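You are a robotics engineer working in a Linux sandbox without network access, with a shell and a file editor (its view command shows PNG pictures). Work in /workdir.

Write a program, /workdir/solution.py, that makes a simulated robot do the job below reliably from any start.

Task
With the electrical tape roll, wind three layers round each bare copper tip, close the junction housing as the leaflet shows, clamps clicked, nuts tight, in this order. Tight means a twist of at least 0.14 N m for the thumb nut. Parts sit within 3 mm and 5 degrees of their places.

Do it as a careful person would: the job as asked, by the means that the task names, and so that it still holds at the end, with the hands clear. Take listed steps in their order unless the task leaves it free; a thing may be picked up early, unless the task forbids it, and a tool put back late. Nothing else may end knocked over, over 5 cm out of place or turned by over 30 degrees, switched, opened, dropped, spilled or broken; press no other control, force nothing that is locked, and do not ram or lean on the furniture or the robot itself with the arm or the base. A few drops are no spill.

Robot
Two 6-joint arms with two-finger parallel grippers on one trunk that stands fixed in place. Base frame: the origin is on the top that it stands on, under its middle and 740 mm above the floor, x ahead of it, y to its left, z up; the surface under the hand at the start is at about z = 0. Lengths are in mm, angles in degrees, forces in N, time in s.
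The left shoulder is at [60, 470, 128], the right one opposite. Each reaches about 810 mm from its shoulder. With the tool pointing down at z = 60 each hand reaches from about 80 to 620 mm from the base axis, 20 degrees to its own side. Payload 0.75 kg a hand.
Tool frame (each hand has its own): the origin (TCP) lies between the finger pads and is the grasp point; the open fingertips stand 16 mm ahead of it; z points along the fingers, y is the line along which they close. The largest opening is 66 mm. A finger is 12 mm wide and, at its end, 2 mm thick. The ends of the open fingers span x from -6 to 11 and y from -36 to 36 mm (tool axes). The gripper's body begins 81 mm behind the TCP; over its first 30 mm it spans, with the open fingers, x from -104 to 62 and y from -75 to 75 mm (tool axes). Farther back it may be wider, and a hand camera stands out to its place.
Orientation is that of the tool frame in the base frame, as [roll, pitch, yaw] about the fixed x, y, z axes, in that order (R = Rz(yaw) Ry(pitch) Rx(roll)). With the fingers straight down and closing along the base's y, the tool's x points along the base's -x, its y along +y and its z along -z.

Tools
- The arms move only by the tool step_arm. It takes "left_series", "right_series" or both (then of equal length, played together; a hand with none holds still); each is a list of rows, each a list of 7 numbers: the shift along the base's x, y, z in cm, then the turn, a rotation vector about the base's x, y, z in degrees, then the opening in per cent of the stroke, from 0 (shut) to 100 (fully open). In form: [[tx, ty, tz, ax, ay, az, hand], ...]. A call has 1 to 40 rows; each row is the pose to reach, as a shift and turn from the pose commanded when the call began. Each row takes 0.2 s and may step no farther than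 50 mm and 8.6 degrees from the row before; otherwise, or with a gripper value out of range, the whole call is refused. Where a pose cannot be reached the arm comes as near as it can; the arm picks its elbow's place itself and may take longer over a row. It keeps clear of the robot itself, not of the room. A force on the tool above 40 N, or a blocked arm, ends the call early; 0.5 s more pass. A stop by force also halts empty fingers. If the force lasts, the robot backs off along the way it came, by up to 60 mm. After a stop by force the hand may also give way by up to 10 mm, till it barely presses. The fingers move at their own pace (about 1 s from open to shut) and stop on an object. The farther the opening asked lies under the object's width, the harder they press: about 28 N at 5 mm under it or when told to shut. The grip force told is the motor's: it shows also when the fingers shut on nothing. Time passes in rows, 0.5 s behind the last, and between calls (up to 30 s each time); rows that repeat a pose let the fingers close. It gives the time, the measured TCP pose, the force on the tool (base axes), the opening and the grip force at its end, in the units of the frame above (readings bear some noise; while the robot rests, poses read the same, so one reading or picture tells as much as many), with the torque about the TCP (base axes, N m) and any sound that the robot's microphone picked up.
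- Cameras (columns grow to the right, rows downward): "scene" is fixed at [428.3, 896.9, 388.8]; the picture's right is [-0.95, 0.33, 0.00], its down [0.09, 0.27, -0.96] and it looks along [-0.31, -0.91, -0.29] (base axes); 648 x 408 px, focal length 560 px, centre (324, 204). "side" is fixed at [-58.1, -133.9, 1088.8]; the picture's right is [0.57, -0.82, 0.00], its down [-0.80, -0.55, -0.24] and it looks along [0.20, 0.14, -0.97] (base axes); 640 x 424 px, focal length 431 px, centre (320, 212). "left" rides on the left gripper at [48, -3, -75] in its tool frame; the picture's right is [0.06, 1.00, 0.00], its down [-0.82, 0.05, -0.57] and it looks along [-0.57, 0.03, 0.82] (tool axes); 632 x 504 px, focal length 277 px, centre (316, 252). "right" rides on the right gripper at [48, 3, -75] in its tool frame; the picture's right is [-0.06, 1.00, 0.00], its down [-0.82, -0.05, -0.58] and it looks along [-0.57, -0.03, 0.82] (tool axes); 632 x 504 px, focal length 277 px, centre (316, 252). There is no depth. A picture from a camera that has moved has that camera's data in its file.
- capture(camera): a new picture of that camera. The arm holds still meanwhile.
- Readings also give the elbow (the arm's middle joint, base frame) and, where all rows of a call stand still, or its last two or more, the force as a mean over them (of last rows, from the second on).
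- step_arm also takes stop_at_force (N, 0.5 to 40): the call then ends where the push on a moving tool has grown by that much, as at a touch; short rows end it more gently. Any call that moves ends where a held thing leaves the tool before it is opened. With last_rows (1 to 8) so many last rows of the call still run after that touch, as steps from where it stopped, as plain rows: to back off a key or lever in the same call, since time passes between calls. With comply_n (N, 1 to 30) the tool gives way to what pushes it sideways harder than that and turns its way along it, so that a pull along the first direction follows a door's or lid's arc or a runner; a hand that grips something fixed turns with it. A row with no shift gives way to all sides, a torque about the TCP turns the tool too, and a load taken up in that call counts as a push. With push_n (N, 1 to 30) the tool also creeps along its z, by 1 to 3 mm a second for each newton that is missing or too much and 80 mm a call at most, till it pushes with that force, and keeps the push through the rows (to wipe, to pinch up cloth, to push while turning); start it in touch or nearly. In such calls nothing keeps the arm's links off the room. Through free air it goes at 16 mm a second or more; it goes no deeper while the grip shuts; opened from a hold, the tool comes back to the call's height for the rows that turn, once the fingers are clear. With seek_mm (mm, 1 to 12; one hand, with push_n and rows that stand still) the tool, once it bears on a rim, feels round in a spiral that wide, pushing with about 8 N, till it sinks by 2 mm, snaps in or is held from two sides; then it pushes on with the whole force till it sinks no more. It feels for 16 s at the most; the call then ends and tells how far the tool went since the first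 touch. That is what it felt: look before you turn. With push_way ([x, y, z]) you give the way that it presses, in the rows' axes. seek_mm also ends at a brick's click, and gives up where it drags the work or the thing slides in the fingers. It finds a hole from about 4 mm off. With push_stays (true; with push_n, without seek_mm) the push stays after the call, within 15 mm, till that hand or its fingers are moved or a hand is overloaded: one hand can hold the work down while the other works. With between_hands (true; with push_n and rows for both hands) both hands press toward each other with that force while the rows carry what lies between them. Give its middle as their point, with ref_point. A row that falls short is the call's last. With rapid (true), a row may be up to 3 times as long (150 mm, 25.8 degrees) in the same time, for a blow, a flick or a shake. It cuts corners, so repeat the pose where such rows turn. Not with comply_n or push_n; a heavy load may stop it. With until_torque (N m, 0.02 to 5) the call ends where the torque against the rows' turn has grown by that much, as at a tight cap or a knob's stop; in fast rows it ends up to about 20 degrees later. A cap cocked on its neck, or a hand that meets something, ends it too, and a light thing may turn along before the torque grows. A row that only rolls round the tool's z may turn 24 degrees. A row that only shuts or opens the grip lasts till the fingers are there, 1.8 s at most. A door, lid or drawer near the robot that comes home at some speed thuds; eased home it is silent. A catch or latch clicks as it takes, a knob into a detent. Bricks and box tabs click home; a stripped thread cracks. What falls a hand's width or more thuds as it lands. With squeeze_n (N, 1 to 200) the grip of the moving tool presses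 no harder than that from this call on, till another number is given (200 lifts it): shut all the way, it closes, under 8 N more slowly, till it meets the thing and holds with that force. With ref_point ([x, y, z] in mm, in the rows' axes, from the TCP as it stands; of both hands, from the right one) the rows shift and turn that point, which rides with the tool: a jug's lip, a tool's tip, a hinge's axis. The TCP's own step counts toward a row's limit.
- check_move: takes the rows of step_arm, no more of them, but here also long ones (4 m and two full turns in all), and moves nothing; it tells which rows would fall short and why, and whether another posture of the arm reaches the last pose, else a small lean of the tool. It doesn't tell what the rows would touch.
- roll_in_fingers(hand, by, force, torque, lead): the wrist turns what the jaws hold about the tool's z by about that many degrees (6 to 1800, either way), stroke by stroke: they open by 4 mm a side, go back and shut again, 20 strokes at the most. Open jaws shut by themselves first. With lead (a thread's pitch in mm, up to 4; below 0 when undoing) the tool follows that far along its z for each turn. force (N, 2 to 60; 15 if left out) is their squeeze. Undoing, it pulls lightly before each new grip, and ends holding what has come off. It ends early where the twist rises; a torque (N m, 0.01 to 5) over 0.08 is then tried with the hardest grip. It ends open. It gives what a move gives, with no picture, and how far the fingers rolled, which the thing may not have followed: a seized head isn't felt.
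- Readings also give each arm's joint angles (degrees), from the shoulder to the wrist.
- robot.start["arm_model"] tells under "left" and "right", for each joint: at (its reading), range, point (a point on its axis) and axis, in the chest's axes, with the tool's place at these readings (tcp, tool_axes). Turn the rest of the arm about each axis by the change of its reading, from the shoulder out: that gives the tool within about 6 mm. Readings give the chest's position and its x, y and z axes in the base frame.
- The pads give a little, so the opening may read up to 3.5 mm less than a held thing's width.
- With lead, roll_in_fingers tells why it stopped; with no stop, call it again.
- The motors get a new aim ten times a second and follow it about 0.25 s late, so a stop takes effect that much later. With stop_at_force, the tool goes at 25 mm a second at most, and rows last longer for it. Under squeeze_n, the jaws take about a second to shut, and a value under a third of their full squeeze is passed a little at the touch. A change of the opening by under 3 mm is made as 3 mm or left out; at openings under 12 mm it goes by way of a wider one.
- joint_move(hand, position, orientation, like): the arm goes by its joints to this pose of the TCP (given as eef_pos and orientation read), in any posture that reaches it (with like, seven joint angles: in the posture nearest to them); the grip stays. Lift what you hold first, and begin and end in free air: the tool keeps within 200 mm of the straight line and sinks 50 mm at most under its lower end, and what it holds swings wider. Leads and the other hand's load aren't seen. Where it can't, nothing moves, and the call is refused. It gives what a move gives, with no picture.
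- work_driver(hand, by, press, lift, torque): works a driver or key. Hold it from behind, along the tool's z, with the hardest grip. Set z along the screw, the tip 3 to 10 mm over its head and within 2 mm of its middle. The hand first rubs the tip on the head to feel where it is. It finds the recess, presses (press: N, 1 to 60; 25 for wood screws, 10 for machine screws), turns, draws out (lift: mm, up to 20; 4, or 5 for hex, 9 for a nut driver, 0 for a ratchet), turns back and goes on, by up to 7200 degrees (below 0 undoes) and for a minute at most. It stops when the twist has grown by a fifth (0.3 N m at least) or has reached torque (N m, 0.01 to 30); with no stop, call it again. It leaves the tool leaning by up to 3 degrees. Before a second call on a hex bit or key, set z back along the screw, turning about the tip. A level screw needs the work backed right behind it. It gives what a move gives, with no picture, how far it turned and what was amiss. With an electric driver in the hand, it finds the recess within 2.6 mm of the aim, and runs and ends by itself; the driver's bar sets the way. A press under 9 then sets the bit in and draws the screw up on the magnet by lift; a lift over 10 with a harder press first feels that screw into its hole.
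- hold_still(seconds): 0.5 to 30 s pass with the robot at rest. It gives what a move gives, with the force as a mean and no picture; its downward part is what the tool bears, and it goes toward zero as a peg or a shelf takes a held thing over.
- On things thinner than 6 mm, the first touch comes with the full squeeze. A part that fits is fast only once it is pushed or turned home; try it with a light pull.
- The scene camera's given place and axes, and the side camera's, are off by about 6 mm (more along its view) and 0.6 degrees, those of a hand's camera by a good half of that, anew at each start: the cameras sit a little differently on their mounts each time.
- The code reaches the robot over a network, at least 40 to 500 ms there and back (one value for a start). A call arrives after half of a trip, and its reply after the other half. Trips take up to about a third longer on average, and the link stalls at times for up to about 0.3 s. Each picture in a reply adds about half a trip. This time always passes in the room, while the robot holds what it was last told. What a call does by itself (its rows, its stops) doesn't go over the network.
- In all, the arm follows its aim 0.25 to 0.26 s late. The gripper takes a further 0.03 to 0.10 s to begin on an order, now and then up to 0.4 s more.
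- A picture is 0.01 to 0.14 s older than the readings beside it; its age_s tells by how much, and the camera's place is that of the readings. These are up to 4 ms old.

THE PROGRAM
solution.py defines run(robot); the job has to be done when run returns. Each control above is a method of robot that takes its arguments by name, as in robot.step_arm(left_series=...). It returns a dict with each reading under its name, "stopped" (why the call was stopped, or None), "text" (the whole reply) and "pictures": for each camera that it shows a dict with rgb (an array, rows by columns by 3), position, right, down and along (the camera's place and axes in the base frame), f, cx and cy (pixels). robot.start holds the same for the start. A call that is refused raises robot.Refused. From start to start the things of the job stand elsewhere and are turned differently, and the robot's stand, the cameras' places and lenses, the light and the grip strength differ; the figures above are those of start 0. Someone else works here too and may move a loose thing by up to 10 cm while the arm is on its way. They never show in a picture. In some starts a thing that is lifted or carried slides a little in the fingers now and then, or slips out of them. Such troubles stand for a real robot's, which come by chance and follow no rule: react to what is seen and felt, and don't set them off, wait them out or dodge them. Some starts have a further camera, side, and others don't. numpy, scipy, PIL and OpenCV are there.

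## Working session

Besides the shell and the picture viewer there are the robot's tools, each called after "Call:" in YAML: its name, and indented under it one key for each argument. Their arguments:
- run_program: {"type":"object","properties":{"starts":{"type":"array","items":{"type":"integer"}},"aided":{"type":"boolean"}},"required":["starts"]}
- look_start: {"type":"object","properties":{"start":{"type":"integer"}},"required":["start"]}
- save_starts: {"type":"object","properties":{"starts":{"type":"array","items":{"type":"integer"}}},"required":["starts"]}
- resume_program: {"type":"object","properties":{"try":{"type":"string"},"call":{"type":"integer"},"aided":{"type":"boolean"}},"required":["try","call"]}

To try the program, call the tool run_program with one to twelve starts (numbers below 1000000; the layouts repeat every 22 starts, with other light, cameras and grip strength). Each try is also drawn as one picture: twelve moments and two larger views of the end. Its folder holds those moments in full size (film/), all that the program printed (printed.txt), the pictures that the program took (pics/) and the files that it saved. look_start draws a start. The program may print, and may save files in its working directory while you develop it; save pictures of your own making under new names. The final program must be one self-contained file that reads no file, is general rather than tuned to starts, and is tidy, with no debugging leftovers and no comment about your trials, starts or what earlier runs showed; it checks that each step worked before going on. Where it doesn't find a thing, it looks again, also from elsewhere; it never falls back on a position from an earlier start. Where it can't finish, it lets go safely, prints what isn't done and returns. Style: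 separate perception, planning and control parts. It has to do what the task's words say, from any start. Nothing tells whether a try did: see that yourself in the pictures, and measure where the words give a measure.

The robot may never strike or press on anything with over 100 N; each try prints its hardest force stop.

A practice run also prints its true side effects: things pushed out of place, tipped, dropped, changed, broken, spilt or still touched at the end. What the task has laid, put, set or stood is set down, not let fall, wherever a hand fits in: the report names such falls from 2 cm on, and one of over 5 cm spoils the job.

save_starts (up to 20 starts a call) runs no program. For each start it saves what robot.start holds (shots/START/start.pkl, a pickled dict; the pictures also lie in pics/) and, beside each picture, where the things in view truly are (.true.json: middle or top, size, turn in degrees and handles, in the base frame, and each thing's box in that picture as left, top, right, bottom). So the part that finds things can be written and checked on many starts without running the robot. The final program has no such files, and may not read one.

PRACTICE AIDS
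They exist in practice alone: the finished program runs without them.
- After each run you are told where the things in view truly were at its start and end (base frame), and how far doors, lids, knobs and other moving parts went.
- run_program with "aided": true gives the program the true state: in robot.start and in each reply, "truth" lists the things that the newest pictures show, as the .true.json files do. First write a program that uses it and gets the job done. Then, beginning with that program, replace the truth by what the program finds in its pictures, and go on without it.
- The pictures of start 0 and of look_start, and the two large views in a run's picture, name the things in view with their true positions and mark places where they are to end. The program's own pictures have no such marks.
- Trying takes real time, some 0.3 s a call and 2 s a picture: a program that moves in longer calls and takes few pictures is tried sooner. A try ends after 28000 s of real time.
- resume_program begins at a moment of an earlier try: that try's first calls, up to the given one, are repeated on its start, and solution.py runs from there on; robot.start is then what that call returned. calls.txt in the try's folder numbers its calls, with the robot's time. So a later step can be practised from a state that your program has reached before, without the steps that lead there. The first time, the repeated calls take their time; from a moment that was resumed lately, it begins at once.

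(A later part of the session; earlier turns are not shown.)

```bash
cd /workdir && cat src/30_control.py
```

```text
# ======================================================================================
# Control
# ======================================================================================

Held = namedtuple("Held", "part grasp in_tool as_taken gap")


class Friction:
    """Learns by how much each joint's aim has to lead it, beyond its sag, before the joint
    moves: the middle and the half width of its dead band, and its give to the taut tape for
    each unit of the tape's lever."""

    def __init__(self):
        self.state = np.c_[np.zeros(6), [0.32, 0.48, 0.55, 0.15, 0.12, 0.3],
                           [0.06, 0.03, 0.04, 0.3, 0.15, 0.0]]
        self.spread = np.array([spread_of(0.3, 0.1, 0.5 * give) for give in self.state[:, 2]])

    def reset(self):
        self.state[:, 0] = 0
        self.spread[:, 0, 0] += 0.1

    def lead(self, ways, levers=0):
        return self.state[:, 0] + ways * self.state[:, 1] + levers * self.state[:, 2]

    def learn(self, lead, ways, levers, moved):
        travel = np.abs(moved).max()
        self.spread[:, 0, 0] += (0.03 + 0.01 * min(travel, 40)) ** 2
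        for i, way in enumerate(ways):
            edge, noise = lead[i], 0.11 + 0.015 * min(travel, 12)
            if way == 0 and abs(moved[i]) < 0.25:
                continue
            row = np.array([1.0, way or np.sign(moved[i]), levers[i]])
            if way and way * moved[i] < 0.06:
                edge = way * max(way * edge + 0.12, way * row @ self.state[i])
            gain = self.spread[i] @ row / (row @ self.spread[i] @ row + noise ** 2)
            self.state[i] += gain * (edge - row @ self.state[i])
            self.spread[i] -= np.outer(gain, row @ self.spread[i])
        self.state = np.clip(self.state, (-2.5, 0.06, -0.1), (2.5, 1.0, 1.0))


class Arm:
    """One arm with its gripper and camera, moved in true poses."""

    ROW_TIME, ROW_SHIFT, ROW_TURN, CALL_ROWS = 0.2, 48.0, 8.3, 40
    STROKE = 66.1
    WEIGHTS = np.array([1.0, 1.0, 0.5, 0.7, 0.7, 1.2])      # of a miss in each axis
    SAG = np.array([0.0, 0.135, 0.19, 1.5, 0.7, 0.0])       # degrees for each N m of weight
    JERK = np.array([0.08, 0.1, 0.1, 0.13, 0.15, 0.1])      # by which a joint misses a small step

    def __init__(self, robot, name, side):
        self.robot, self.name, self.side = robot, name, side
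        self.chain = Chain(side)
        self.errors = ArmErrors(self.chain)
        self.friction = Friction()
        self.take_readings(robot.start)
        self.aim = self.reading
        self.opening = self.STROKE
        self.held = None
        self.tether = None      # the tip to which the held roll's tape is stuck
        self.barred = []        # poses to which the robot would not go
        self.sounds = []
        picture = robot.start["pictures"][name]
        self.table_colours = [table_colour(picture)]
        axes = np.column_stack([picture["right"], picture["down"], picture["along"]])
        self.mount = self.reading.inv() @ Pose(picture["position"],
                                               Rotation.from_matrix(axes).as_matrix())

    def take_readings(self, reply):
        self.reply = reply
        turn = Rotation.from_euler("xyz", reply[self.name + "_orientation"], degrees=True)
        self.reading = Pose(reply[self.name + "_eef_pos"], turn.as_matrix())
        self.q = self.chain.joints(self.reading)
        self.force = np.array(reply[self.name + "_ft_force"])
        self.moment = np.array(reply[self.name + "_moment"])
        self.gap = reply[self.name + "_finger_gap"]

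    @property
    def pose(self):
        return self.errors.true_pose(self.q)

    def look(self):
        picture = self.robot.capture(camera=self.name)["pictures"][self.name]
        self.table_colours.append(table_colour(picture))
        table = np.median(self.table_colours, axis=0)
        return self.update(View(picture, table, self.pose, self.mount, self.gap, self.q))

    def update(self, view):
        """Give one of this arm's views the best known pose of its camera."""
        view.tool, view.mount = self.errors.true_pose(view.posture), self.mount
        view.hide_fingers()
        return view

    def take_reply(self, reply):
        self.take_readings(reply)
        self.sounds += re.findall(r"heard: (.*)", reply["text"])

    def sag(self, q):
        return self.SAG * self.chain.gravity(q)

    def levers(self, q):
        """For each joint, by how many mm a degree of it draws the tape out."""
        if self.tether is None:
            return np.zeros(6)
        outward = self.errors.true_pose(q)(self.held.in_tool.p) - self.tether
        return unit(outward) @ self.chain.jacobian(q)[:3]

    def aim_for(self, q, ways=0):
        """The aim that brings the joints to q when they come these ways."""
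        return self.chain.pose(q - self.sag(q) + self.friction.lead(ways, self.levers(q)))

    def anchor(self):
        """Give the robot an aim outright, at which the arm rests where it is: for a beginning,
        and after the robot has changed the aim by itself."""
        self.friction.reset()
        self.aim = self.aim_for(self.q)
        try:
            self.take_reply(self.robot.joint_move(
                hand=self.name, position=self.aim.p.tolist(),
                orientation=Rotation.from_matrix(self.aim.R).as_euler("xyz", degrees=True).tolist(),
                like=self.reply[self.name + "_joint angles"]))
        except self.robot.Refused:
            self.aim = self.reading

    def play(self, twists, **options):
        """One call of rows, each a twist from the aim. Returns why it ended early, or None."""
        percent = float(np.clip(100 * self.opening / self.STROKE, 0, 100))
        series = [[*(twist * (0.1, 0.1, 0.1, 1, 1, 1)).tolist(), percent] for twist in twists]
        reply = self.robot.step_arm(**{self.name + "_series": series}, **options)
        self.take_reply(reply)
        self.aim = self.aim.moved(twists[-1])
        short = re.search(r"hand out of reach.*", reply["text"])
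        if short:
            self.barred.append(self.aim)
        if self.held and self.gap < self.held.gap - 5:
            lost, self.held, self.tether = self.held.part, None, None
            self.anchor()
            raise Trouble(f"the {lost.kind.name} has left the fingers")
        if short or "push_n" in options or "commanded pose is now" in reply["text"]:
            self.anchor()
        return reply["stopped"] or (short and short.group())

    def send(self, aims, **options):
        """Pass through these aims, one a row where their steps allow that."""
        rows, last = [], self.aim
        for aim in aims:
            step = last.twist_to(aim)
            parts = int(max(np.linalg.norm(step[:3]) / self.ROW_SHIFT,
                            np.linalg.norm(step[3:]) / self.ROW_TURN)) + 1
            rows += [last.moved(step * (k + 1) / parts) for k in range(parts)]
            last = aim
        for first in range(0, len(rows), self.CALL_ROWS):
            batch = rows[first:first + self.CALL_ROWS]
            stopped = self.play([self.aim.twist_to(row) for row in batch], **options)
            if stopped:
                return stopped
        return None

    def roll(self, angle, speed, **options):
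        """Turn the last joint alone, clockwise for a positive angle."""
        count = int(np.ceil(abs(angle) / (speed * self.ROW_TIME)))
        axis = np.r_[0, 0, 0, self.aim.R[:, 2]]
        return self.play([axis * angle * min(k + 1, count) / count for k in range(count + 1)], **options)

    def follow(self, poses, touching=False, **options):
        """Pass through these true poses, one a row, leading each joint by its friction."""
        start = anchor = self.q
        ways, aims = np.zeros(6), []
        for pose in poses:
            q = self.errors.joints_for(pose)
            going = np.abs(q - anchor) > 0.03
            ways = np.where(going, np.sign(q - anchor), ways)
            anchor = np.where(going, q, anchor)
            aims.append(self.aim_for(q, ways))
        stopped = self.send(aims + aims[-1:], **options)
        if not (stopped or touching):
            lead = self.chain.joints(self.aim) + self.sag(self.q) - self.q
            self.friction.learn(lead, ways, self.levers(self.q), self.q - start)
        return stopped

    def path(self, target, speed):
        """One pose a row along the straight way to the target, easing in and out."""
        start = self.pose
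        length = max(np.linalg.norm(target.p - start.p),
                     3 * np.abs(self.chain.joints(target) - self.chain.joints(start)).max())
        count = max(1, int(np.ceil(1.5 * length / (speed * self.ROW_TIME))))
        return straight_path(self.chain, start, target,
                             0.5 - 0.5 * np.cos(np.pi * np.arange(1, count + 1) / count))

    def miss(self, target):
        twist = self.pose.twist_to(target) * self.WEIGHTS
        return max(np.linalg.norm(twist[:3]), np.linalg.norm(twist[3:]))

    def nearer(self, target):
        """A pose near the target that takes only those joints whose step outweighs its jerk."""
        miss = self.pose.twist_to(target) * self.WEIGHTS
        jacobian = self.chain.jacobian(self.q) * self.WEIGHTS[:, None]
        options = []
        for joints in list(itertools.product((0, 1), repeat=6))[1:]:
            moving = jacobian * joints
            step = np.linalg.lstsq(moving, miss, rcond=None)[0]
            options.append((np.sum((miss - moving @ step) ** 2) + np.sum((moving * self.JERK) ** 2), step))
        return self.errors.true_pose(self.q + min(options, key=lambda each: each[0])[1])

    def margin(self, target):
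        return self.chain.margin(self.errors.joints_for(target, rounds=1))

    def go(self, target, speed=150.0, within=None, **options):
        """Move to a true pose; with `within`, correct until the tool is that near.
        Returns why the move ended early, or None."""
        if self.margin(target) < 0:
            raise Trouble(f"the {self.name} arm does not reach {target.p.round()}")
        stopped = self.follow(self.path(target, speed), **options)
        for _ in range(7 if within else 0):
            if stopped or self.miss(target) < within:
                return stopped
            stopped = self.follow(self.path(self.nearer(target), 20.0), **options)
        if within and not stopped and self.miss(target) > within + 4:
            self.friction.reset()
            return "it does not get to its aim"
        return stopped

    def settle(self, target):
        """Move slowly to a pose at which the tool may touch, making up once for a miss."""
        self.go(target, 20, touching=True)
        if self.miss(target) > 1.3:
            self.go(target.shifted(0.7 * np.clip(target.p - self.pose.p, -4, 4)), 20, touching=True)

    def sink(self, target, beyond):
        """Come straight down in small steps until something bears the tool, at most so far
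        beyond the target. The steps are the smaller the stiffer the arm is."""
        lever = np.hypot(*(target.p - self.chain.shoulder)[:2])
        step = np.clip((lever / 200) ** 2, 1.0, 4.0)
        for height in np.arange(self.pose.p[2] - target.p[2] - step, -beyond - step, -step):
            stopped = self.go(target.shifted(Z * height), 20, touching=True)
            if stopped or (height < 3 and self.pose.p[2] - target.p[2] - height > 0.5 + step / 2):
                return

    def move(self, target, speed=150.0, within=None):
        """Move through free air."""
        stopped = self.go(target, speed, within)
        if stopped:
            raise Trouble(f"the {self.name} hand was held up: {stopped}")

    @property
    def carried(self):
        """The pose of the held part."""
        return self.pose @ self.held.in_tool

    def placing(self, pose):
        """The tool's pose at which the held part has this pose."""
        return pose @ self.held.in_tool.inv()

    def grip(self, opening, **options):
        """Set the fingers' gap, with the joints at rest in the middle of their dead bands."""
        rows = 2 + int(abs(opening - self.gap) / 12)
        self.opening = opening
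        return self.send([self.aim_for(self.q)] * rows, **options)

    def press(self, force, seconds, **options):
        """Push straight down with this force."""
        self.send([self.aim] * round(seconds / self.ROW_TIME), push_n=force, push_way=[0, 0, -1],
                  **options)

    def sight_housing(self, view, housing, covered=False):
        """Correct the arm's error model, and the view's pose, by the housing in the view."""
        fit = fit_tool_to_housing(view, housing, 4 * self.errors.spread(view.posture), covered)
        if fit.support < 0.6 or fit.count < 60:
            return False
        self.errors.add(view.posture, view.tool.moved(fit.x), fit.information)
        view.tool = self.errors.true_pose(view.posture)
        return True
```

```bash
cd /workdir && cat src/40_workbench.py
```

```text
class Workbench:
    """Both arms and the scene: looking, travelling, picking up and setting down."""

    WANTED = {ROLL: 1, CLAMP: 2, COVER: 1, NUT: 2}

    def __init__(self, robot):
        self.arms = [Arm(robot, "left", 1), Arm(robot, "right", -1)]
        self.scene = None
        self.homes = {}         # for each kind, where a part of it was first picked up

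    # ---- Moving about

    @staticmethod
    def survey_pose(arm, y):
        return Pose((200, arm.side * y, 250), pointing_down(-90 * arm.side))

    def park_pose(self, arm):
        return self.survey_pose(arm, 400)

    def travel(self, arm, goal, within=None):
        """Bring one hand to a pose by a clear way, with the other hand parked."""
        for other in self.arms:
            if other is not arm and other.miss(self.park_pose(other)) > 30:
                self.route(other, self.park_pose(other))
        self.route(arm, goal, within)

    def route(self, arm, goal, within=None):
        route = [goal]
        if self.scene:
            points, ignore = hand_points(arm.gap), None
            if arm.held:
                part, half = arm.held.part, arm.held.part.kind.half
                points = np.vstack([points, arm.held.in_tool(box_points(-half, half, 12))])
                ignore = part
            route = plan_route(self.scene, arm, arm.pose, goal, points, ignore)
        for pose in route:
            if pose is goal or arm.miss(pose) > 8:
                arm.move(pose, 130 if arm.held else 220, within if pose is goal else None)

    def park(self):
        for arm in sorted(self.arms, key=lambda each: each.pose.p[2]):
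            self.route(arm, self.park_pose(arm))

    # ---- Looking

    def sweep(self, arm, offset=0.0):
        views = []
        for y in (590, 470, 350, 230, 110, 0):
            self.travel(arm, self.survey_pose(arm, y).shifted(np.array([1, arm.side, 0]) * offset))
            views.append(arm.look())
        return views

    def get_bearings(self):
        """Calibrate cameras and arms, and find the housing and the loose parts."""
        for arm in sorted(self.arms, key=lambda each: -each.side * each.pose.p[1]):
            arm.anchor()
            self.route(arm, self.park_pose(arm))
        views = {arm: self.sweep(arm) for arm in self.arms}
        for arm in self.arms:
            arm.mount, fit = fit_mount(views[arm])
            if fit.support < 0.6:
                raise Trouble(f"the {arm.name} camera does not show its fingers")
        found = [(*find_housing(arm.update(view)), arm, view)
                 for arm in self.arms for view in views[arm][2:]]
        found.sort(key=lambda each: -each[0])
        if found[0][0] < 0.35:
            raise Trouble("the housing is not in sight")
        self.scene = Scene(found[0][1])
        for score, _, arm, view in found:
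            if score > 0.3:
                arm.sight_housing(arm.update(view), self.scene.housing)
        for arm in self.arms[::-1]:
            self.calibrate(arm)
        left, right = (arm.errors.shoulder() for arm in self.arms)
        middle = np.mean([arm.chain.shoulder for arm in self.arms], axis=0)
        change = lying(*middle[:2]) @ lying(*(left + right)[:2] / 2, bearing(left - right) - 90).inv()
        self.scene.housing = change @ self.scene.housing
        for arm in self.arms:
            arm.errors.change_frame(change)
        self.take_stock([arm.update(view) for arm in self.arms for view in views[arm]])

    def calibrate(self, arm):
        """Look at the housing from several sides and heights."""
        seen = 0
        for x, y, z, yaw, pitch in ((50, 50, 170, 20, 10), (10, 40, 150, -20, -14),
                                    (20, 110, 150, -60, 20), (-10, 110, 145, -110, 0),
                                    (0, 190, 130, -90, -25)):
            goal = Pose(self.scene.housing.p + (x, y * arm.side, z),
                        pointing_down(yaw * arm.side, pitch))
            goal = max((goal.shifted(Y * arm.side * nearer) for nearer in range(0, 81, 10)),
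                       key=lambda pose: min(arm.margin(pose), 6))
            self.travel(arm, goal)
            seen += arm.sight_housing(arm.look(), self.scene.housing)
        if seen < 3:
            raise Trouble(f"the {arm.name} camera does not make out the housing")

    def take_stock(self, views):
        """Set the scene's loose parts, and its map of the rest, by these views."""
        scene = self.scene
        sightings = sorted((each for view in views for each in detect_parts(view, scene.level_at)),
                           key=lambda each: -each.score)
        scene.loose = []
        for _, kind, pose in sightings:
            known = scene.fitted + scene.loose
            if (sum(part.kind is kind for part in known) < self.WANTED[kind]
                    and all(np.linalg.norm((part.pose.p - pose.p)[:2]) > 18 for part in known)):
                scene.loose.append(Part(kind, pose))
        scene.table = TableMap()
        for view in views:
            for part in scene.loose:
                hide_part(view, part.kind, part.pose, 8)
            for pose, half in scene.solids():
                view.hide(view.camera.inv()(pose(box_points(half * (-1, -1, 0), half, 1000))), 6)
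            scene.table.add(view)
        scene.table.settle()

    def loose(self, kind):
        """The parts of this kind that are not fitted yet; looks again if there is none."""
        for offset in (35, -35, None):
            parts = [part for part in self.scene.loose if part.kind is kind]
            if parts:
                return parts
            if offset:
                self.look_again(offset)
        raise Trouble(f"no loose {kind.name} is in sight")

    def look_again(self, offset=0.0):
        views = []
        for arm in self.arms:
            self.travel(arm, self.park_pose(arm))
            arm.grip(arm.STROKE)
            views += self.sweep(arm, offset)
        self.take_stock(views)

    def sight_housing(self, arm):
        view = arm.look()
        arm.sight_housing(view, self.scene.housing, self.scene.covered)
        return view

    def track(self, arm, part):
        """Measure a part from close by; whether it is about where it was thought to be."""
        view = arm.look()
        pose, fit = fit_part(view, part.kind, part.pose, spread_of(5, 5, 3, 1.2, 1.2, 5))
        if fit.support > 0.45 and fit.count > 40 and outline_contrast(view, part.kind, pose) > 0.25:
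            part.pose = pose
            return True
        return False

    def look_at_held(self, arm, housing=True):
        """Measure how the held part sits in the fingers, and where the housing is."""
        view, held = arm.look(), arm.held
        axes = np.kron(np.eye(2), view.tool.R)
        (pose, fit), (slid, slid_fit) = (
            fit_part(view, held.part.kind, view.tool @ held.as_taken,
                     axes @ spread_of(*sigmas) @ axes.T, on_table=False)
            for sigmas in ((1.5, 0.5, 0.6, 1.5, 2, 1.5), (5, 1, 5, 3, 8, 3)))
        if slid_fit.support > max(0.6, fit.support + 0.12) and slid_fit.count > 30:
            arm.held = held._replace(in_tool=view.tool.inv() @ slid, as_taken=view.tool.inv() @ slid)
        elif fit.support > 0.55 and fit.count > 30:
            arm.held = held._replace(in_tool=view.tool.inv() @ pose)
        if housing:
            hide_part(view, held.part.kind, arm.carried)
            arm.sight_housing(view, self.scene.housing, self.scene.covered)
        return view

    def measure_fitted(self, arm, part):
        """The pose in which a fitted part is seen near its own, or None."""
        view = arm.look()
        pose, fit = fit_part(view, part.kind, part.pose, spread_of(2, 2, 2.5, 1.5, 1.5, 2),
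                             on_table=False)
        return pose if fit.support > 0.35 and fit.count > 25 else None

    def confirm(self, arm, part):
        """Make sure from above a fitted part that it sits in its place."""
        start = arm.pose
        for lift in (0, 25, 50):
            if lift:
                arm.move(start.shifted(Z * lift), 60)
                self.sight_housing(arm)
            pose = self.measure_fitted(arm, part)
            if pose and part.sits_at(pose):
                return pose
        self.scene.fitted.remove(part)
        raise Trouble(f"the {part.kind.name} does not sit in its place")

    # ---- Picking up and setting down

    def pick(self, part, plan):
        """Take a part as planned. Returns False if it is no longer there."""
        arm, grasp, part.pose = plan.arm, plan.grasp, plan.start
        opening = min(grasp.width + PLAY, arm.STROKE)
        aside = backing_off(arm, part.pose @ grasp.tool, opening)

        def above(height):
            return (part.pose @ grasp.tool).shifted(aside + Z * height)

        arm.grip(opening)
        self.travel(arm, above(HOVER), within=3)
        if not self.track(arm, part) or np.linalg.norm(part.pose.p - plan.start.p) > 20:
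            return False
        arm.move(above(24), 50, within=1)
        if not self.track(arm, part):
            return False
        arm.move(above(7), 50, within=0.7)
        arm.settle(above(0))
        if aside.any():
            arm.go(part.pose @ grasp.tool, 15, touching=True)
        arm.grip(0, squeeze_n=200)
        if abs(arm.gap + 1.5 - grasp.width) > 4:
            self.let_go(arm, opening)
            return False
        self.homes.setdefault(part.kind, part.pose)
        in_tool = arm.pose.inv() @ part.pose
        in_tool.p[1] = grasp.tool.inv().p[1]
        arm.held = Held(part, grasp, in_tool, in_tool, arm.gap)
        if aside.any():
            arm.go(arm.pose.shifted(aside + Z * 6), 20, touching=True)
        arm.go(arm.pose.shifted(Z * 25), 50)
        self.look_at_held(arm, housing=False)
        return True

    def let_go(self, arm, opening=None):
        """Open the fingers and lift the hand straight up."""
        opening, arm.held = opening or min(arm.gap + PLAY, arm.STROKE), None
        arm.grip(opening)
        arm.go(arm.pose.shifted(Z * HOVER), 60)

    def set_down(self, arm, goal):
        part = arm.held.part
        goal = goal.shifted(backing_off(arm, arm.placing(goal), min(arm.gap + PLAY, arm.STROKE)))
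        self.travel(arm, arm.placing(goal).shifted(Z * 25), within=3)
        self.look_at_held(arm)
        arm.move(arm.placing(goal).shifted(Z * 7), 50, within=1)
        arm.sink(arm.placing(goal), 6)
        part.pose = Pose((*arm.carried.p[:2], goal.p[2]), goal.R)
        self.let_go(arm)

    def set_down_at_one_of(self, arm, poses):
        """Set the held part down where the hand has most room; False if it has none."""
        rating, pose = best_pose(self.scene, arm, arm.held.part, arm.held.grasp, poses)
        if rating > -2:
            self.set_down(arm, pose)
        return rating > -2

    def put_aside(self, arm):
        part = arm.held.part
        spots = [pose for spot in stopovers(self.scene, part) for pose in alike(part.kind, spot)]
        if not self.set_down_at_one_of(arm, spots):
            raise Trouble(f"no free spot for the {part.kind.name}")

    def free_hands(self):
        """Set down what a hand holds, and draw both hands back from the work."""
        for arm in self.arms:
            if arm.held:
                if arm.pose.p[2] < 150:
                    arm.go(arm.pose.shifted(Z * HOVER), 50, touching=True)
                self.put_aside(arm)
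            elif arm.pose.p[2] < 120:
                self.let_go(arm)
        self.park()

    def fetch(self, errand):
        """Take a loose part so that it can go to the errand's goal, if need be by way of free
        spots. Returns the arm that holds it and the goal."""
        for _ in range(9):
            part, plan = max(((part, plan_carry(self.scene, self.arms, part, errand))
                              for part in self.loose(errand.kind)),
                             key=lambda each: each[1].rating + DETOUR * each[1].direct)
            if plan.rating < -2:
                raise Trouble(f"no room to take the {errand.kind.name}")
            if not self.pick(part, plan):
                self.look_again()
            elif plan.direct:
                return plan.arm, plan.goal
            else:
                self.set_down(plan.arm, plan.goal)
        raise Trouble(f"could not get hold of the {errand.kind.name}")

    # ---- Fitting

    def align(self, arm, goal, within=0.6):
        """Bring the held part to a pose in free air, by sight."""
        for _ in range(3):
            arm.move(arm.placing(goal), 40, within)
            self.look_at_held(arm)
            if arm.miss(arm.placing(goal)) < within + 0.3:
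                return

    def lower_onto(self, arm, touch, depth):
        """Lower the held part to the pose at which it meets its pins, and that much further."""
        self.align(arm, touch.shifted(Z * 7), 1.2)
        arm.move(arm.placing(touch.shifted(Z * 3)), 20, within=0.7)
        arm.go(arm.placing(touch.shifted(-Z * depth)), 15, touching=True)

    def slip_on(self, arm, seat, pins):
        """Slip the held part over pins of this height, down to its seat."""
        def on_top():
            return arm.carried.p[2] > seat.p[2] + pins - 4

        touch = seat.shifted(Z * pins)
        self.travel(arm, arm.placing(touch.shifted(Z * 22)), within=2)
        self.look_at_held(arm)
        for _ in range(4):
            self.lower_onto(arm, touch, 8)
            if on_top():
                arm.press(5, 2)
            if on_top():
                arm.press(8, 1, seek_mm=4)
            if not on_top():
                arm.sink(arm.placing(seat), 4)
                if arm.carried.p[2] < seat.p[2] + 4:
                    return
            arm.go(arm.placing(touch.shifted(Z * 12)), 20, touching=True)
        raise Trouble(f"the {arm.held.part.kind.name} does not go onto its pins")

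    def count_as_fitted(self, part, pose):
        def others(parts):
            return [each for each in parts if each is not part and (
                each.kind is not part.kind or np.linalg.norm(each.pose.p - pose.p) > 15)]

        part.pose = pose
        self.scene.loose, self.scene.fitted = others(self.scene.loose), others(self.scene.fitted)
        self.scene.fitted.append(part)

    def part_at(self, kind, seat):
        """The part of this kind that is known to sit at this seat, or None."""
        for part in self.scene.fitted + self.scene.loose:
            if part.kind is kind and any(map(part.sits_at, alike(kind, seat))):
                self.count_as_fitted(part, seat)
                return part
        return None

    def press_on(self, part, force):
        """Press on the top of a fitted part with shut fingers."""
        arm, tool = plan_press(self.scene, self.arms, part.pose(Z * part.kind.half))
        arm.grip(arm.STROKE)
        self.travel(arm, tool.shifted(Z * 25), within=2)
        tool = tool.shifted((self.confirm(arm, part).p - part.pose.p) * (1, 1, 0))
        arm.grip(0)
        arm.move(tool.shifted(Z * 5), 40, within=1)
        arm.press(force, 3.6)
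        arm.go(arm.pose.shifted(Z * HOVER), 40)
        arm.grip(arm.STROKE)
        self.confirm(arm, part)
```

```bash
cd /workdir && cat src/20_planning.py src/16_joints.py src/18_errors.py
```

```text
# ======================================================================================
# Planning
# ======================================================================================

def box_points(low, high, spacing):
    """Points all over the surface of a box."""
    axes = [np.linspace(a, b, int(np.ceil(abs(b - a) / spacing)) + 1) for a, b in zip(low, high)]
    points = np.array(list(itertools.product(*axes)))
    return points[((points == low) | (points == high)).any(1)]


FINGER_POINTS = np.vstack([np.linspace(a, b, 10) for a, b in (
    ((-1, 0, 16.2), (-27, 6, -47)), ((9, 0, 16.2), (19, 6, -47)),
    ((-1, 2.3, 16.2), (-27, 30, -47)), ((9, 2.3, 16.2), (21, 30, -47)))]
    + [box_points((-27, 5, -70), (32, 35, -45), 15)])
BODY_POINTS = np.vstack([box_points(*each, 18) for each in (
    ((-20, -75, -100), (25, 75, -70)), ((25, -20, -100), (60, 20, -76)),
    ((-104, -22, -125), (-20, 22, -88)), ((-116, -22, -135), (-70, 22, -108)),
    ((-35, -40, -220), (35, 40, -100)))])
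# The robot's camera pole and its arms' feet, as cylinders: two ends and a radius.
FEET = [(60, 470, 0), (60, -470, 0)]
ROBOT_PARTS = [((0, 0, 0), (0, 0, 60), 55), ((0, 0, 0), (0, 0, 100), 37),
               ((0, 0, 98), (-165, 0, 570), 26)] + [
    (foot, foot + Z * height, radius) for foot in FEET for height, radius in ((70, 100), (180, 68))]
KEEP_OUT = (85, 120)    # height and radius round a foot into which the robot lets no hand go


def hand_points(gap):
    finger = FINGER_POINTS + Y * gap / 2
    return np.vstack([finger, finger * (1, -1, 1), BODY_POINTS])


def distance_beyond(beyond):
    return (np.linalg.norm(np.maximum(beyond, 0), axis=1) + np.minimum(beyond.max(1), 0)).min()


def box_distance(points, pose, half):
    return distance_beyond(np.abs(pose.inv()(points)) - half)


def cylinder_distance(points, a, b, radius):
    axis, offsets = np.subtract(b, a), points - np.add(a, b) / 2
    along = offsets @ unit(axis)
    across = np.linalg.norm(offsets - np.outer(along, unit(axis)), axis=1)
    return distance_beyond(np.c_[across - radius, np.abs(along) - np.linalg.norm(axis) / 2])


class Part:
    def __init__(self, kind, pose):
        self.kind, self.pose = kind, pose

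    def sits_at(self, pose):
        twist = self.pose.twist_to(pose)
        return np.abs(twist[:3]).max() < 3.5 and np.abs(twist[3:]).max() < 5

    def distance(self, points):
        half = self.kind.half
        if self.kind in (ROLL, NUT):
            return cylinder_distance(points, self.pose(-Z * half), self.pose(Z * half), half[0])
        return box_distance(points, self.pose, half)


class Scene:
    """What is known to stand on the table."""

    def __init__(self, housing):
        self.housing = housing
        self.loose, self.fitted = [], []
        self.table = TableMap()
        self.upright = {1, -1}

    @property
    def covered(self):
        return any(part.kind is COVER for part in self.fitted)

    def end(self, side):
        """The housing's frame, turned so that this end (1 or -1) is the one at +y."""
        return self.housing @ lying(0, 0, 90 - 90 * side)

    def solids(self):
        """The housing and what is fitted to it, as boxes that stand on the table: for each
        the pose of its foot, and its half width, half length and height."""
        solids = [(self.housing, BOARD), (self.housing, BOX)]
        for side in (1, -1):
            solids.append((self.end(side) @ Pose(Y * STUD_Y), np.array([3, 3, STUD_TOP])))
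            if side in self.upright:
                solids.append((self.end(side) @ Pose(JOINT_PIVOT * (1, 1, 0)),
                               np.array([4, 4, JOINT_PIVOT[2] + JOINT_LENGTH])))
        return solids + [(lying(*part.pose.p[:2], part.pose.yaw), corner + Z * part.pose.p[2])
                         for part in self.fitted for corner in part.kind.blocks()]

    def level_at(self, point):
        local = np.abs(self.housing.inv()(point)[:2])
        if self.covered and (local < BOX[:2]).all():
            return BOX[2] + COVER.PLATE
        return BOARD[2] if (local < BOARD[:2]).all() else 0.0

    def clearance(self, points, ignore=None, floor=0.0):
        """How far the points are from everything that stands higher than the floor."""
        distances = [cylinder_distance(points, *each) for each in ROBOT_PARTS]
        distances += [part.distance(points) for part in self.loose if part is not ignore]
        distances += [box_distance(points, pose, size) for pose, size in self.solids()
                      if size[2] > floor + 3]
        return min(*distances, self.table.distance(points))


# ---- Grasps

def grasp_at(point, pad, turn):
    """The tool in a part's frame, with the tool's point `pad` on the part's `point`."""
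    return Pose(np.asarray(point, float) - turn @ pad, turn)


Grasp = namedtuple("Grasp", "tool width cost")
GRASPS = {
    ROLL: [Grasp(grasp_at(Z * 1.2, (4, 0, 10.7), pointing_down(0, pitch)), 49, abs(pitch) / 15)
           for pitch in (0, -15, -30, 30)],
    NUT: [Grasp(grasp_at(Z * 1.0, (0.5, 0, 10.2), pointing_down()), 22, 0)]
    + [Grasp(grasp_at((0, 0, 0), (4, 0, 12.5), pointing_down(0, pitch)), 22, 1)
       for pitch in (12, -20, 40, -50, 90)],
    COVER: [Grasp(grasp_at(Z * 3.0, (4, 0, 10.7), pointing_down(90, pitch)), 30, -pitch / 15)
            for pitch in (0, -15)],
    CLAMP: [Grasp(grasp_at((0, 0, 0), (5.5, 0, 12.5), pointing_down(90, pitch)), 40, pitch % 90 > 0)
            for pitch in (0, 20, -20, 40, -50, 90, -90, 70, -70, 110, -110, 130, 180)]
    + [Grasp(grasp_at((x, 0, 0), (5.5, 0, 12.5), rot(X * turn) @ pointing_down(0, lean * x)),
             16 if turn % 180 == 0 else 20, 2.5)
       for turn in (0, 90, 180, -90) for x in (-11, 11) for lean in (0, 2.5)],
}
SHUT_TIPS = np.array([4, 0, FINGERTIP])
PLAY = 14.0         # how much wider than a part the fingers open
HOVER = 42.0        # height above a grasp from which the hand looks and comes down
ROOM = 20.0         # a clearance that is as good as any
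DETOUR = 3.0        # the gain in rating that is worth setting a part down on the way
Plan = namedtuple("Plan", "rating arm grasp start goal direct")


class Errand:
    """Where a part has to go: to one of the goals, held in one of the grasps. With `shifts`
    it is not let go there, but moved about by these."""

    def __init__(self, kind, goals, grasps=None, shifts=None):
        self.kind, self.goals, self.shifts = kind, goals, shifts
        self.grasps = grasps or GRASPS[kind]


def leeway(arm, tool, points):
    """How far these points of the hand, as the robot reads them, stay out of its keep-out."""
    foot = arm.chain.shoulder * (1, 1, 0)
    if np.linalg.norm(tool.p - foot) > 330:
        return np.inf
    read = arm.chain.pose(arm.errors.joints_for(tool, rounds=1))
    return cylinder_distance(read(points), foot, foot + Z * KEEP_OUT[0], KEEP_OUT[1])


def backing_off(arm, tool, gap):
    """The level shift, along the pads, that gives the hand leeway at the arm's foot."""
    along = unit(np.cross(tool.R[:, 1], Z))
    along *= np.sign(along @ (tool.p - arm.chain.shoulder))
    return max((along * shift for shift in range(0, 17, 2)),
               key=lambda shift: min(leeway(arm, tool.shifted(shift), hand_points(gap)), 7))


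def rate_hand(scene, arm, tool, gap, floor, ignore=None):
    """Rates the room that the hand has at a pose and straight above it; below 0 it has none."""
    if tool.R[2, 2] > -0.6 or abs(tool.R[2, 1]) > 0.3:
        return -np.inf
    above = tool.shifted(Z * HOVER)
    if any((np.abs(pose.twist_to(tool)) < (20, 20, 50, 12, 12, 25)).all() for pose in arm.barred):
        return -np.inf
    room = min(ROOM, arm.margin(tool), arm.margin(above))
    if room < 0:
        return room - 100
    points = hand_points(gap)
    room = min(room, 2 * (tool(BODY_POINTS)[:, 2].min() - floor) - 8, leeway(arm, tool, points) + 8,
               scene.clearance(np.vstack([tool(points), above(points)]), ignore, floor))
    awkward = np.abs(arm.chain.joints(tool)[[3, 5]]).sum() / 300 + 30 * abs(tool.R[2, 1])
    return min(room, 4.5 + room * 0.35) - awkward


def best_pose(scene, arm, part, grasp, poses, shifts=None):
    """Of these poses of the part, the one at which the hand has most room, and its rating."""
    gap = grasp.width if shifts else min(grasp.width + PLAY, arm.STROKE)
    best = (-np.inf, None)
    for pose in poses:
        rating = np.inf
        for at in map(pose.shifted, shifts or [0]):
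            floor = min(at.p[2] - np.abs(at.R[2]) @ part.kind.half, STUD_TOP)
            rating = min(rating, rate_hand(scene, arm, at @ grasp.tool, gap, floor, part) - grasp.cost)
            if rating <= best[0]:
                break
        else:
            best = (rating, pose)
    return best


def alike(kind, pose):
    return [pose @ symmetry for symmetry in kind.symmetries]


def stopovers(scene, part):
    """Poses on free spots of the table near the housing at which a part may be set down."""
    kind, spots = part.kind, []
    body = box_points(-kind.half, kind.half, 15)
    grid = np.array(list(itertools.product(range(100, 400, 20), range(-340, 360, 20))))
    for spot in grid[np.argsort(np.linalg.norm(grid - scene.housing.p[:2] * (1.3, 0.5), axis=1))]:
        if (len(spots) < 8 and all(np.linalg.norm(spot - other) > 70 for other in spots)
                and scene.clearance(Pose((*spot, 8))(body), part) > 32):
            spots.append(spot)
    yaws = (0,) if kind in (ROLL, NUT) else range(0, 180, 30)
    return [kind.resting(*spot, yaw + scene.housing.yaw, rest) for spot in spots for yaw in yaws
            for rest in kind.rests[:3 if kind is CLAMP else 1]]


def plan_carry(scene, arms, part, errand):
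    """The next carry that brings a part to its goal: straight there, or to a free spot from
    which it is taken in another way."""
    kind = part.kind
    ways = list(itertools.product(arms, GRASPS[kind]))

    def ratings(poses, shifts=None):
        found = [best_pose(scene, arm, part, grasp, poses, shifts) for arm, grasp in ways]
        return np.array([each[0] for each in found]), [each[1] for each in found]

    first, starts = ratings(alike(kind, part.pose))
    last, goals = ratings(errand.goals, errand.shifts)
    last[[not any(grasp is each for each in errand.grasps) for _, grasp in ways]] = -np.inf
    onward = last
    if np.minimum(first, last).max() < min(first.max(), last.max()) - DETOUR:
        table = [ratings(alike(kind, stop)) for stop in stopovers(scene, part)]
        room = np.array([each[0] for each in table]).reshape(-1, len(ways))
        for _ in range(2 if table else 0):
            worth = np.minimum(room, onward).max(1)
            through = np.minimum(room, worth[:, None])
            onward = np.maximum(last, through.max(0) - DETOUR)
    rating = np.minimum(first - (onward > last) * DETOUR, onward)
    way = int((rating + 0.01 * np.maximum(onward, -ROOM)).argmax())
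    direct = onward[way] == last[way]
    goal = goals[way] if direct else table[through[:, way].argmax()][1][way]
    return Plan(rating[way] + DETOUR * (not direct), *ways[way], starts[way], goal, direct)


def plan_press(scene, arms, point):
    """The arm, and its tool's pose, with which shut fingers best press down on a point."""
    ways = [(arm, grasp_at(point, SHUT_TIPS, pointing_down(yaw)))
            for arm in arms for yaw in range(0, 360, 30)]
    return max(ways, key=lambda way: rate_hand(scene, *way, 0, point[2])
               - np.abs(way[0].chain.joints(way[1]) - way[0].q).max() / 100)


# ---- Tape and joints

ORBIT = 47.0        # the radius on which the roll's middle circles a tip


def copper(scene, side):
    return scene.end(side)(JOINT_PIVOT + Z * (JOINT_LENGTH - COPPER_LENGTH / 2))


def taping_errand(scene, sides):
    """The roll has to circle these tips, held level, with the hand's camera looking ahead."""
    housing = scene.housing
    shifts = [copper(scene, side) - housing.p + ORBIT * heading(angle)
              for side in sides for angle in range(0, 360, 45)]
    shifts += [copper(scene, side) - housing.p + Z * 70 for side in sides]
    return Errand(ROLL, [housing @ lying(0, 0, yaw) for yaw in range(-45, 46, 15)],
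                  GRASPS[ROLL][:2], shifts)


def touching_side(arm, tool, tip):
    """The bearing from which the roll's rim is pressed on a tip: one at which the camera sees
    the tip, and near the way in which the arm gives without rising or sinking."""
    sideways = bearing(tip - arm.chain.shoulder) + 90
    return tool.yaw + np.clip(wrap(sideways - tool.yaw, 180), -35, 35)


def lifted(arm, tool, height):
    """The tool so much higher, leaning away from the shoulder as far as the reach requires."""
    axis = unit(np.cross(Z, arm.chain.shoulder - tool.p))
    poses = [tool.moved(np.r_[Z * height, lean * axis]) for lean in range(0, 41, 5)]
    return max(poses, key=lambda pose: min(arm.margin(pose), 6))


def pusher(end, side, angle):
    """The pose in which shut fingers lie against a joint that is bent by this angle."""
    point = JOINT_PIVOT + rot(X * angle) @ (0, 5.5, 46)
    return end @ grasp_at(point, SHUT_TIPS, rot(-X * 25) @ pointing_down(90 - 90 * side))


# ---- Routes

def straight_path(chain, start, goal, shares):
    """Poses at these shares of the straight way. The tool turns the way its joints allow."""
    q0, q1, twist = chain.joints(start), chain.joints(goal), start.twist_to(goal)
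    if np.linalg.norm(twist[3:]) < 20 and np.abs(q1 - q0)[3:].max() < 150:
        return [start.moved(share * twist) for share in shares]
    return [Pose(start.p + share * twist[:3], chain.pose(q0 + share * (q1 - q0)).R)
            for share in shares]


def plan_route(scene, arm, start, goal, points, ignore):
    """Waypoints from start to goal along which the points, in the tool's frame, stay clear."""
    def room_at(pose):
        return min(scene.clearance(pose(points), ignore), 5 * arm.margin(pose))

    def room_along(route):
        poses = [pose for a, b in zip([start] + route, route) for pose in straight_path(
            arm.chain, a, b, np.linspace(0, 1, 2 + int(np.abs(a.twist_to(b) * (1, 1, 1, 3, 3, 3)).max() / 15)))]
        jumps = np.abs(np.diff([arm.chain.joints(pose) for pose in poses], axis=0)).max()
        return min(map(room_at, poses)) if jumps < 45 else -np.inf

    def routes():
        yield [goal]
        for height in (max(start.p[2], goal.p[2]), 110, 150, 190):
            rise, fall = (Pose((*end.p[:2], max(height, end.p[2])), end.R) for end in (start, goal))
            yield [rise, fall, goal]
            for y in (goal.p[1] / 2 + 110 * arm.side, 260 * arm.side):
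                via = np.array([240, y, max(height, 110)])
                yield [rise, Pose(via, goal.R), fall, goal]
                yield [rise, Pose(via, start.R), Pose(via, goal.R), fall, goal]

    wanted = min(ROOM, room_at(start) - 2, room_at(goal) - 2)
    best = (-np.inf, None)
    for route in routes():
        best = max(best, (room_along(route), route), key=lambda each: each[0])
        if best[0] >= wanted:
            break
    if best[0] < min(wanted, 3):
        raise Trouble(f"no clear way for the {arm.name} hand to {goal.p.round()}")
    return best[1]


# ---- The wire joints. `end` is the housing's frame, turned so that the joint lies at +y.

def joint_pixels(view, end, angle, lengths, offsets):
    """Pixels along a joint that is bent by this angle, a row for each offset from its axis."""
    axis = end.R @ rot(X * angle) @ Z
    points = end(JOINT_PIVOT) + np.outer(lengths, axis)
    aside = unit(np.cross(axis, points.mean(0) - view.camera.p))
    return view.project(points + np.outer(offsets, aside)[:, None])


def bare_copper(view, end):
    """How bare the lower, middle and upper part of an upright tip look; black tape is below 1."""
    pixels = joint_pixels(view, end, 0, JOINT_LENGTH - np.linspace(COPPER_LENGTH - 1.5, 2.5, 18),
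                          np.linspace(-2, 2, 9))
    bare = (view.colour[..., 0] - view.colour[..., 2]) / 6 + np.maximum(view.grey - 50, 0) / 25
    bare = sample(bare, pixels).reshape(9, 3, -1).mean(2)
    return min((bare[first:first + 5].mean(0) for first in range(5)), key=sum)


def joint_angle(view, end):
    """By what angle a joint is bent, from its red or blue twist; None if it is not seen."""
    logs = np.log(view.colour + 8)
    colours = soft_step(view.redness, 0.6, 0.15), soft_step(logs[..., 2] - logs[..., 0], 0.5, 0.15)
    angles, scores = np.arange(-20, 101, 4), []
    for angle in angles:
        pixels = joint_pixels(view, end, angle, np.linspace(25, 62, 30), np.linspace(-4, 4, 17))
        scores.append(max(np.convolve(sample(colour, pixels).mean(1), np.ones(9) / 9, "valid").max()
                          for colour in colours))
    scores = np.array(scores)
    return angles[scores > 0.9 * scores.max()].mean() if scores.max() > 0.5 else None


# ---- Where the hands truly are

class ArmErrors:
    """Learns how far the tool truly lies from its reading, as a Gaussian process over the
    joint angles, from views of the housing."""

    BASE = np.array([10.0, 10.0, 3.0, 1.0, 1.0, 2.5])
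    LOCAL = np.array([0.6, 0.6, 0.5, 0.15, 0.15, 0.15])
    NOISE = np.array([0.2, 0.2, 0.2, 0.05, 0.05, 0.05])

    def __init__(self, chain):
        self.chain = chain
        self.postures, self.features, self.tools, self.noises = [], [], [], []

    def features_at(self, q):
        tool, jacobian = self.chain.pose(q), self.chain.jacobian(q)
        base = np.eye(6)
        base[:3, 3:] = np.radians(np.cross(np.eye(3), tool.p - self.chain.shoulder)).T
        return np.hstack([2 * jacobian, base * self.BASE,
                          np.kron(np.eye(2), tool.R) * (1.5, 1.5, 1.5, 0.7, 0.7, 0.7),
                          jacobian * self.chain.gravity(q) * (0, 0.3, 0.5, 2, 2, 2),
                          0.7 * jacobian * np.sin(np.radians(q)),
                          0.7 * jacobian * np.cos(np.radians(q))])

    def covariance_with(self, q, features):
        near = np.exp(-0.5 * np.square((np.array(self.postures) - q) / 18).sum(1))
        return (features @ np.vstack(self.features).T
                + np.kron(near, np.diag(self.LOCAL ** 2)))

    def add(self, q, tool, information):
        self.postures.append(q)
        self.features.append(self.features_at(q))
        self.tools.append(tool)
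        self.noises.append(np.linalg.inv(information + 1e-4 * np.eye(6)) + np.diag(self.NOISE ** 2))
        self.solve()

    def change_frame(self, change):
        self.tools = [change @ tool for tool in self.tools]
        self.solve()

    def solve(self):
        joint = np.vstack([self.covariance_with(*each)
                           for each in zip(self.postures, self.features)])
        self.inverse = np.linalg.inv(joint + block_diag(*self.noises))
        self.weights = self.inverse @ np.concatenate(
            [self.chain.pose(q).twist_to(tool) for q, tool in zip(self.postures, self.tools)])

    def shoulder(self):
        """Where the arm's shoulder seems to be."""
        shift = np.vstack(self.features)[:, 6:9].T @ self.weights * self.BASE[:3]
        return self.chain.shoulder + shift

    def twist(self, q):
        if not self.postures:
            return np.zeros(6)
        return self.covariance_with(q, self.features_at(q)) @ self.weights

    def spread(self, q):
        features = self.features_at(q)
        spread = features @ features.T + np.diag(self.LOCAL ** 2 + self.NOISE ** 2)
        if self.postures:
            shared = self.covariance_with(q, features)
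            spread -= shared @ self.inverse @ shared.T
        return spread

    def true_pose(self, q):
        return self.chain.pose(q).moved(self.twist(q))

    def joints_for(self, pose, rounds=3):
        """The joint readings at which the tool truly has this pose."""
        q = self.chain.joints(pose)
        for _ in range(rounds):
            q = self.chain.joints(pose.moved(-self.twist(q)))
        return q
```

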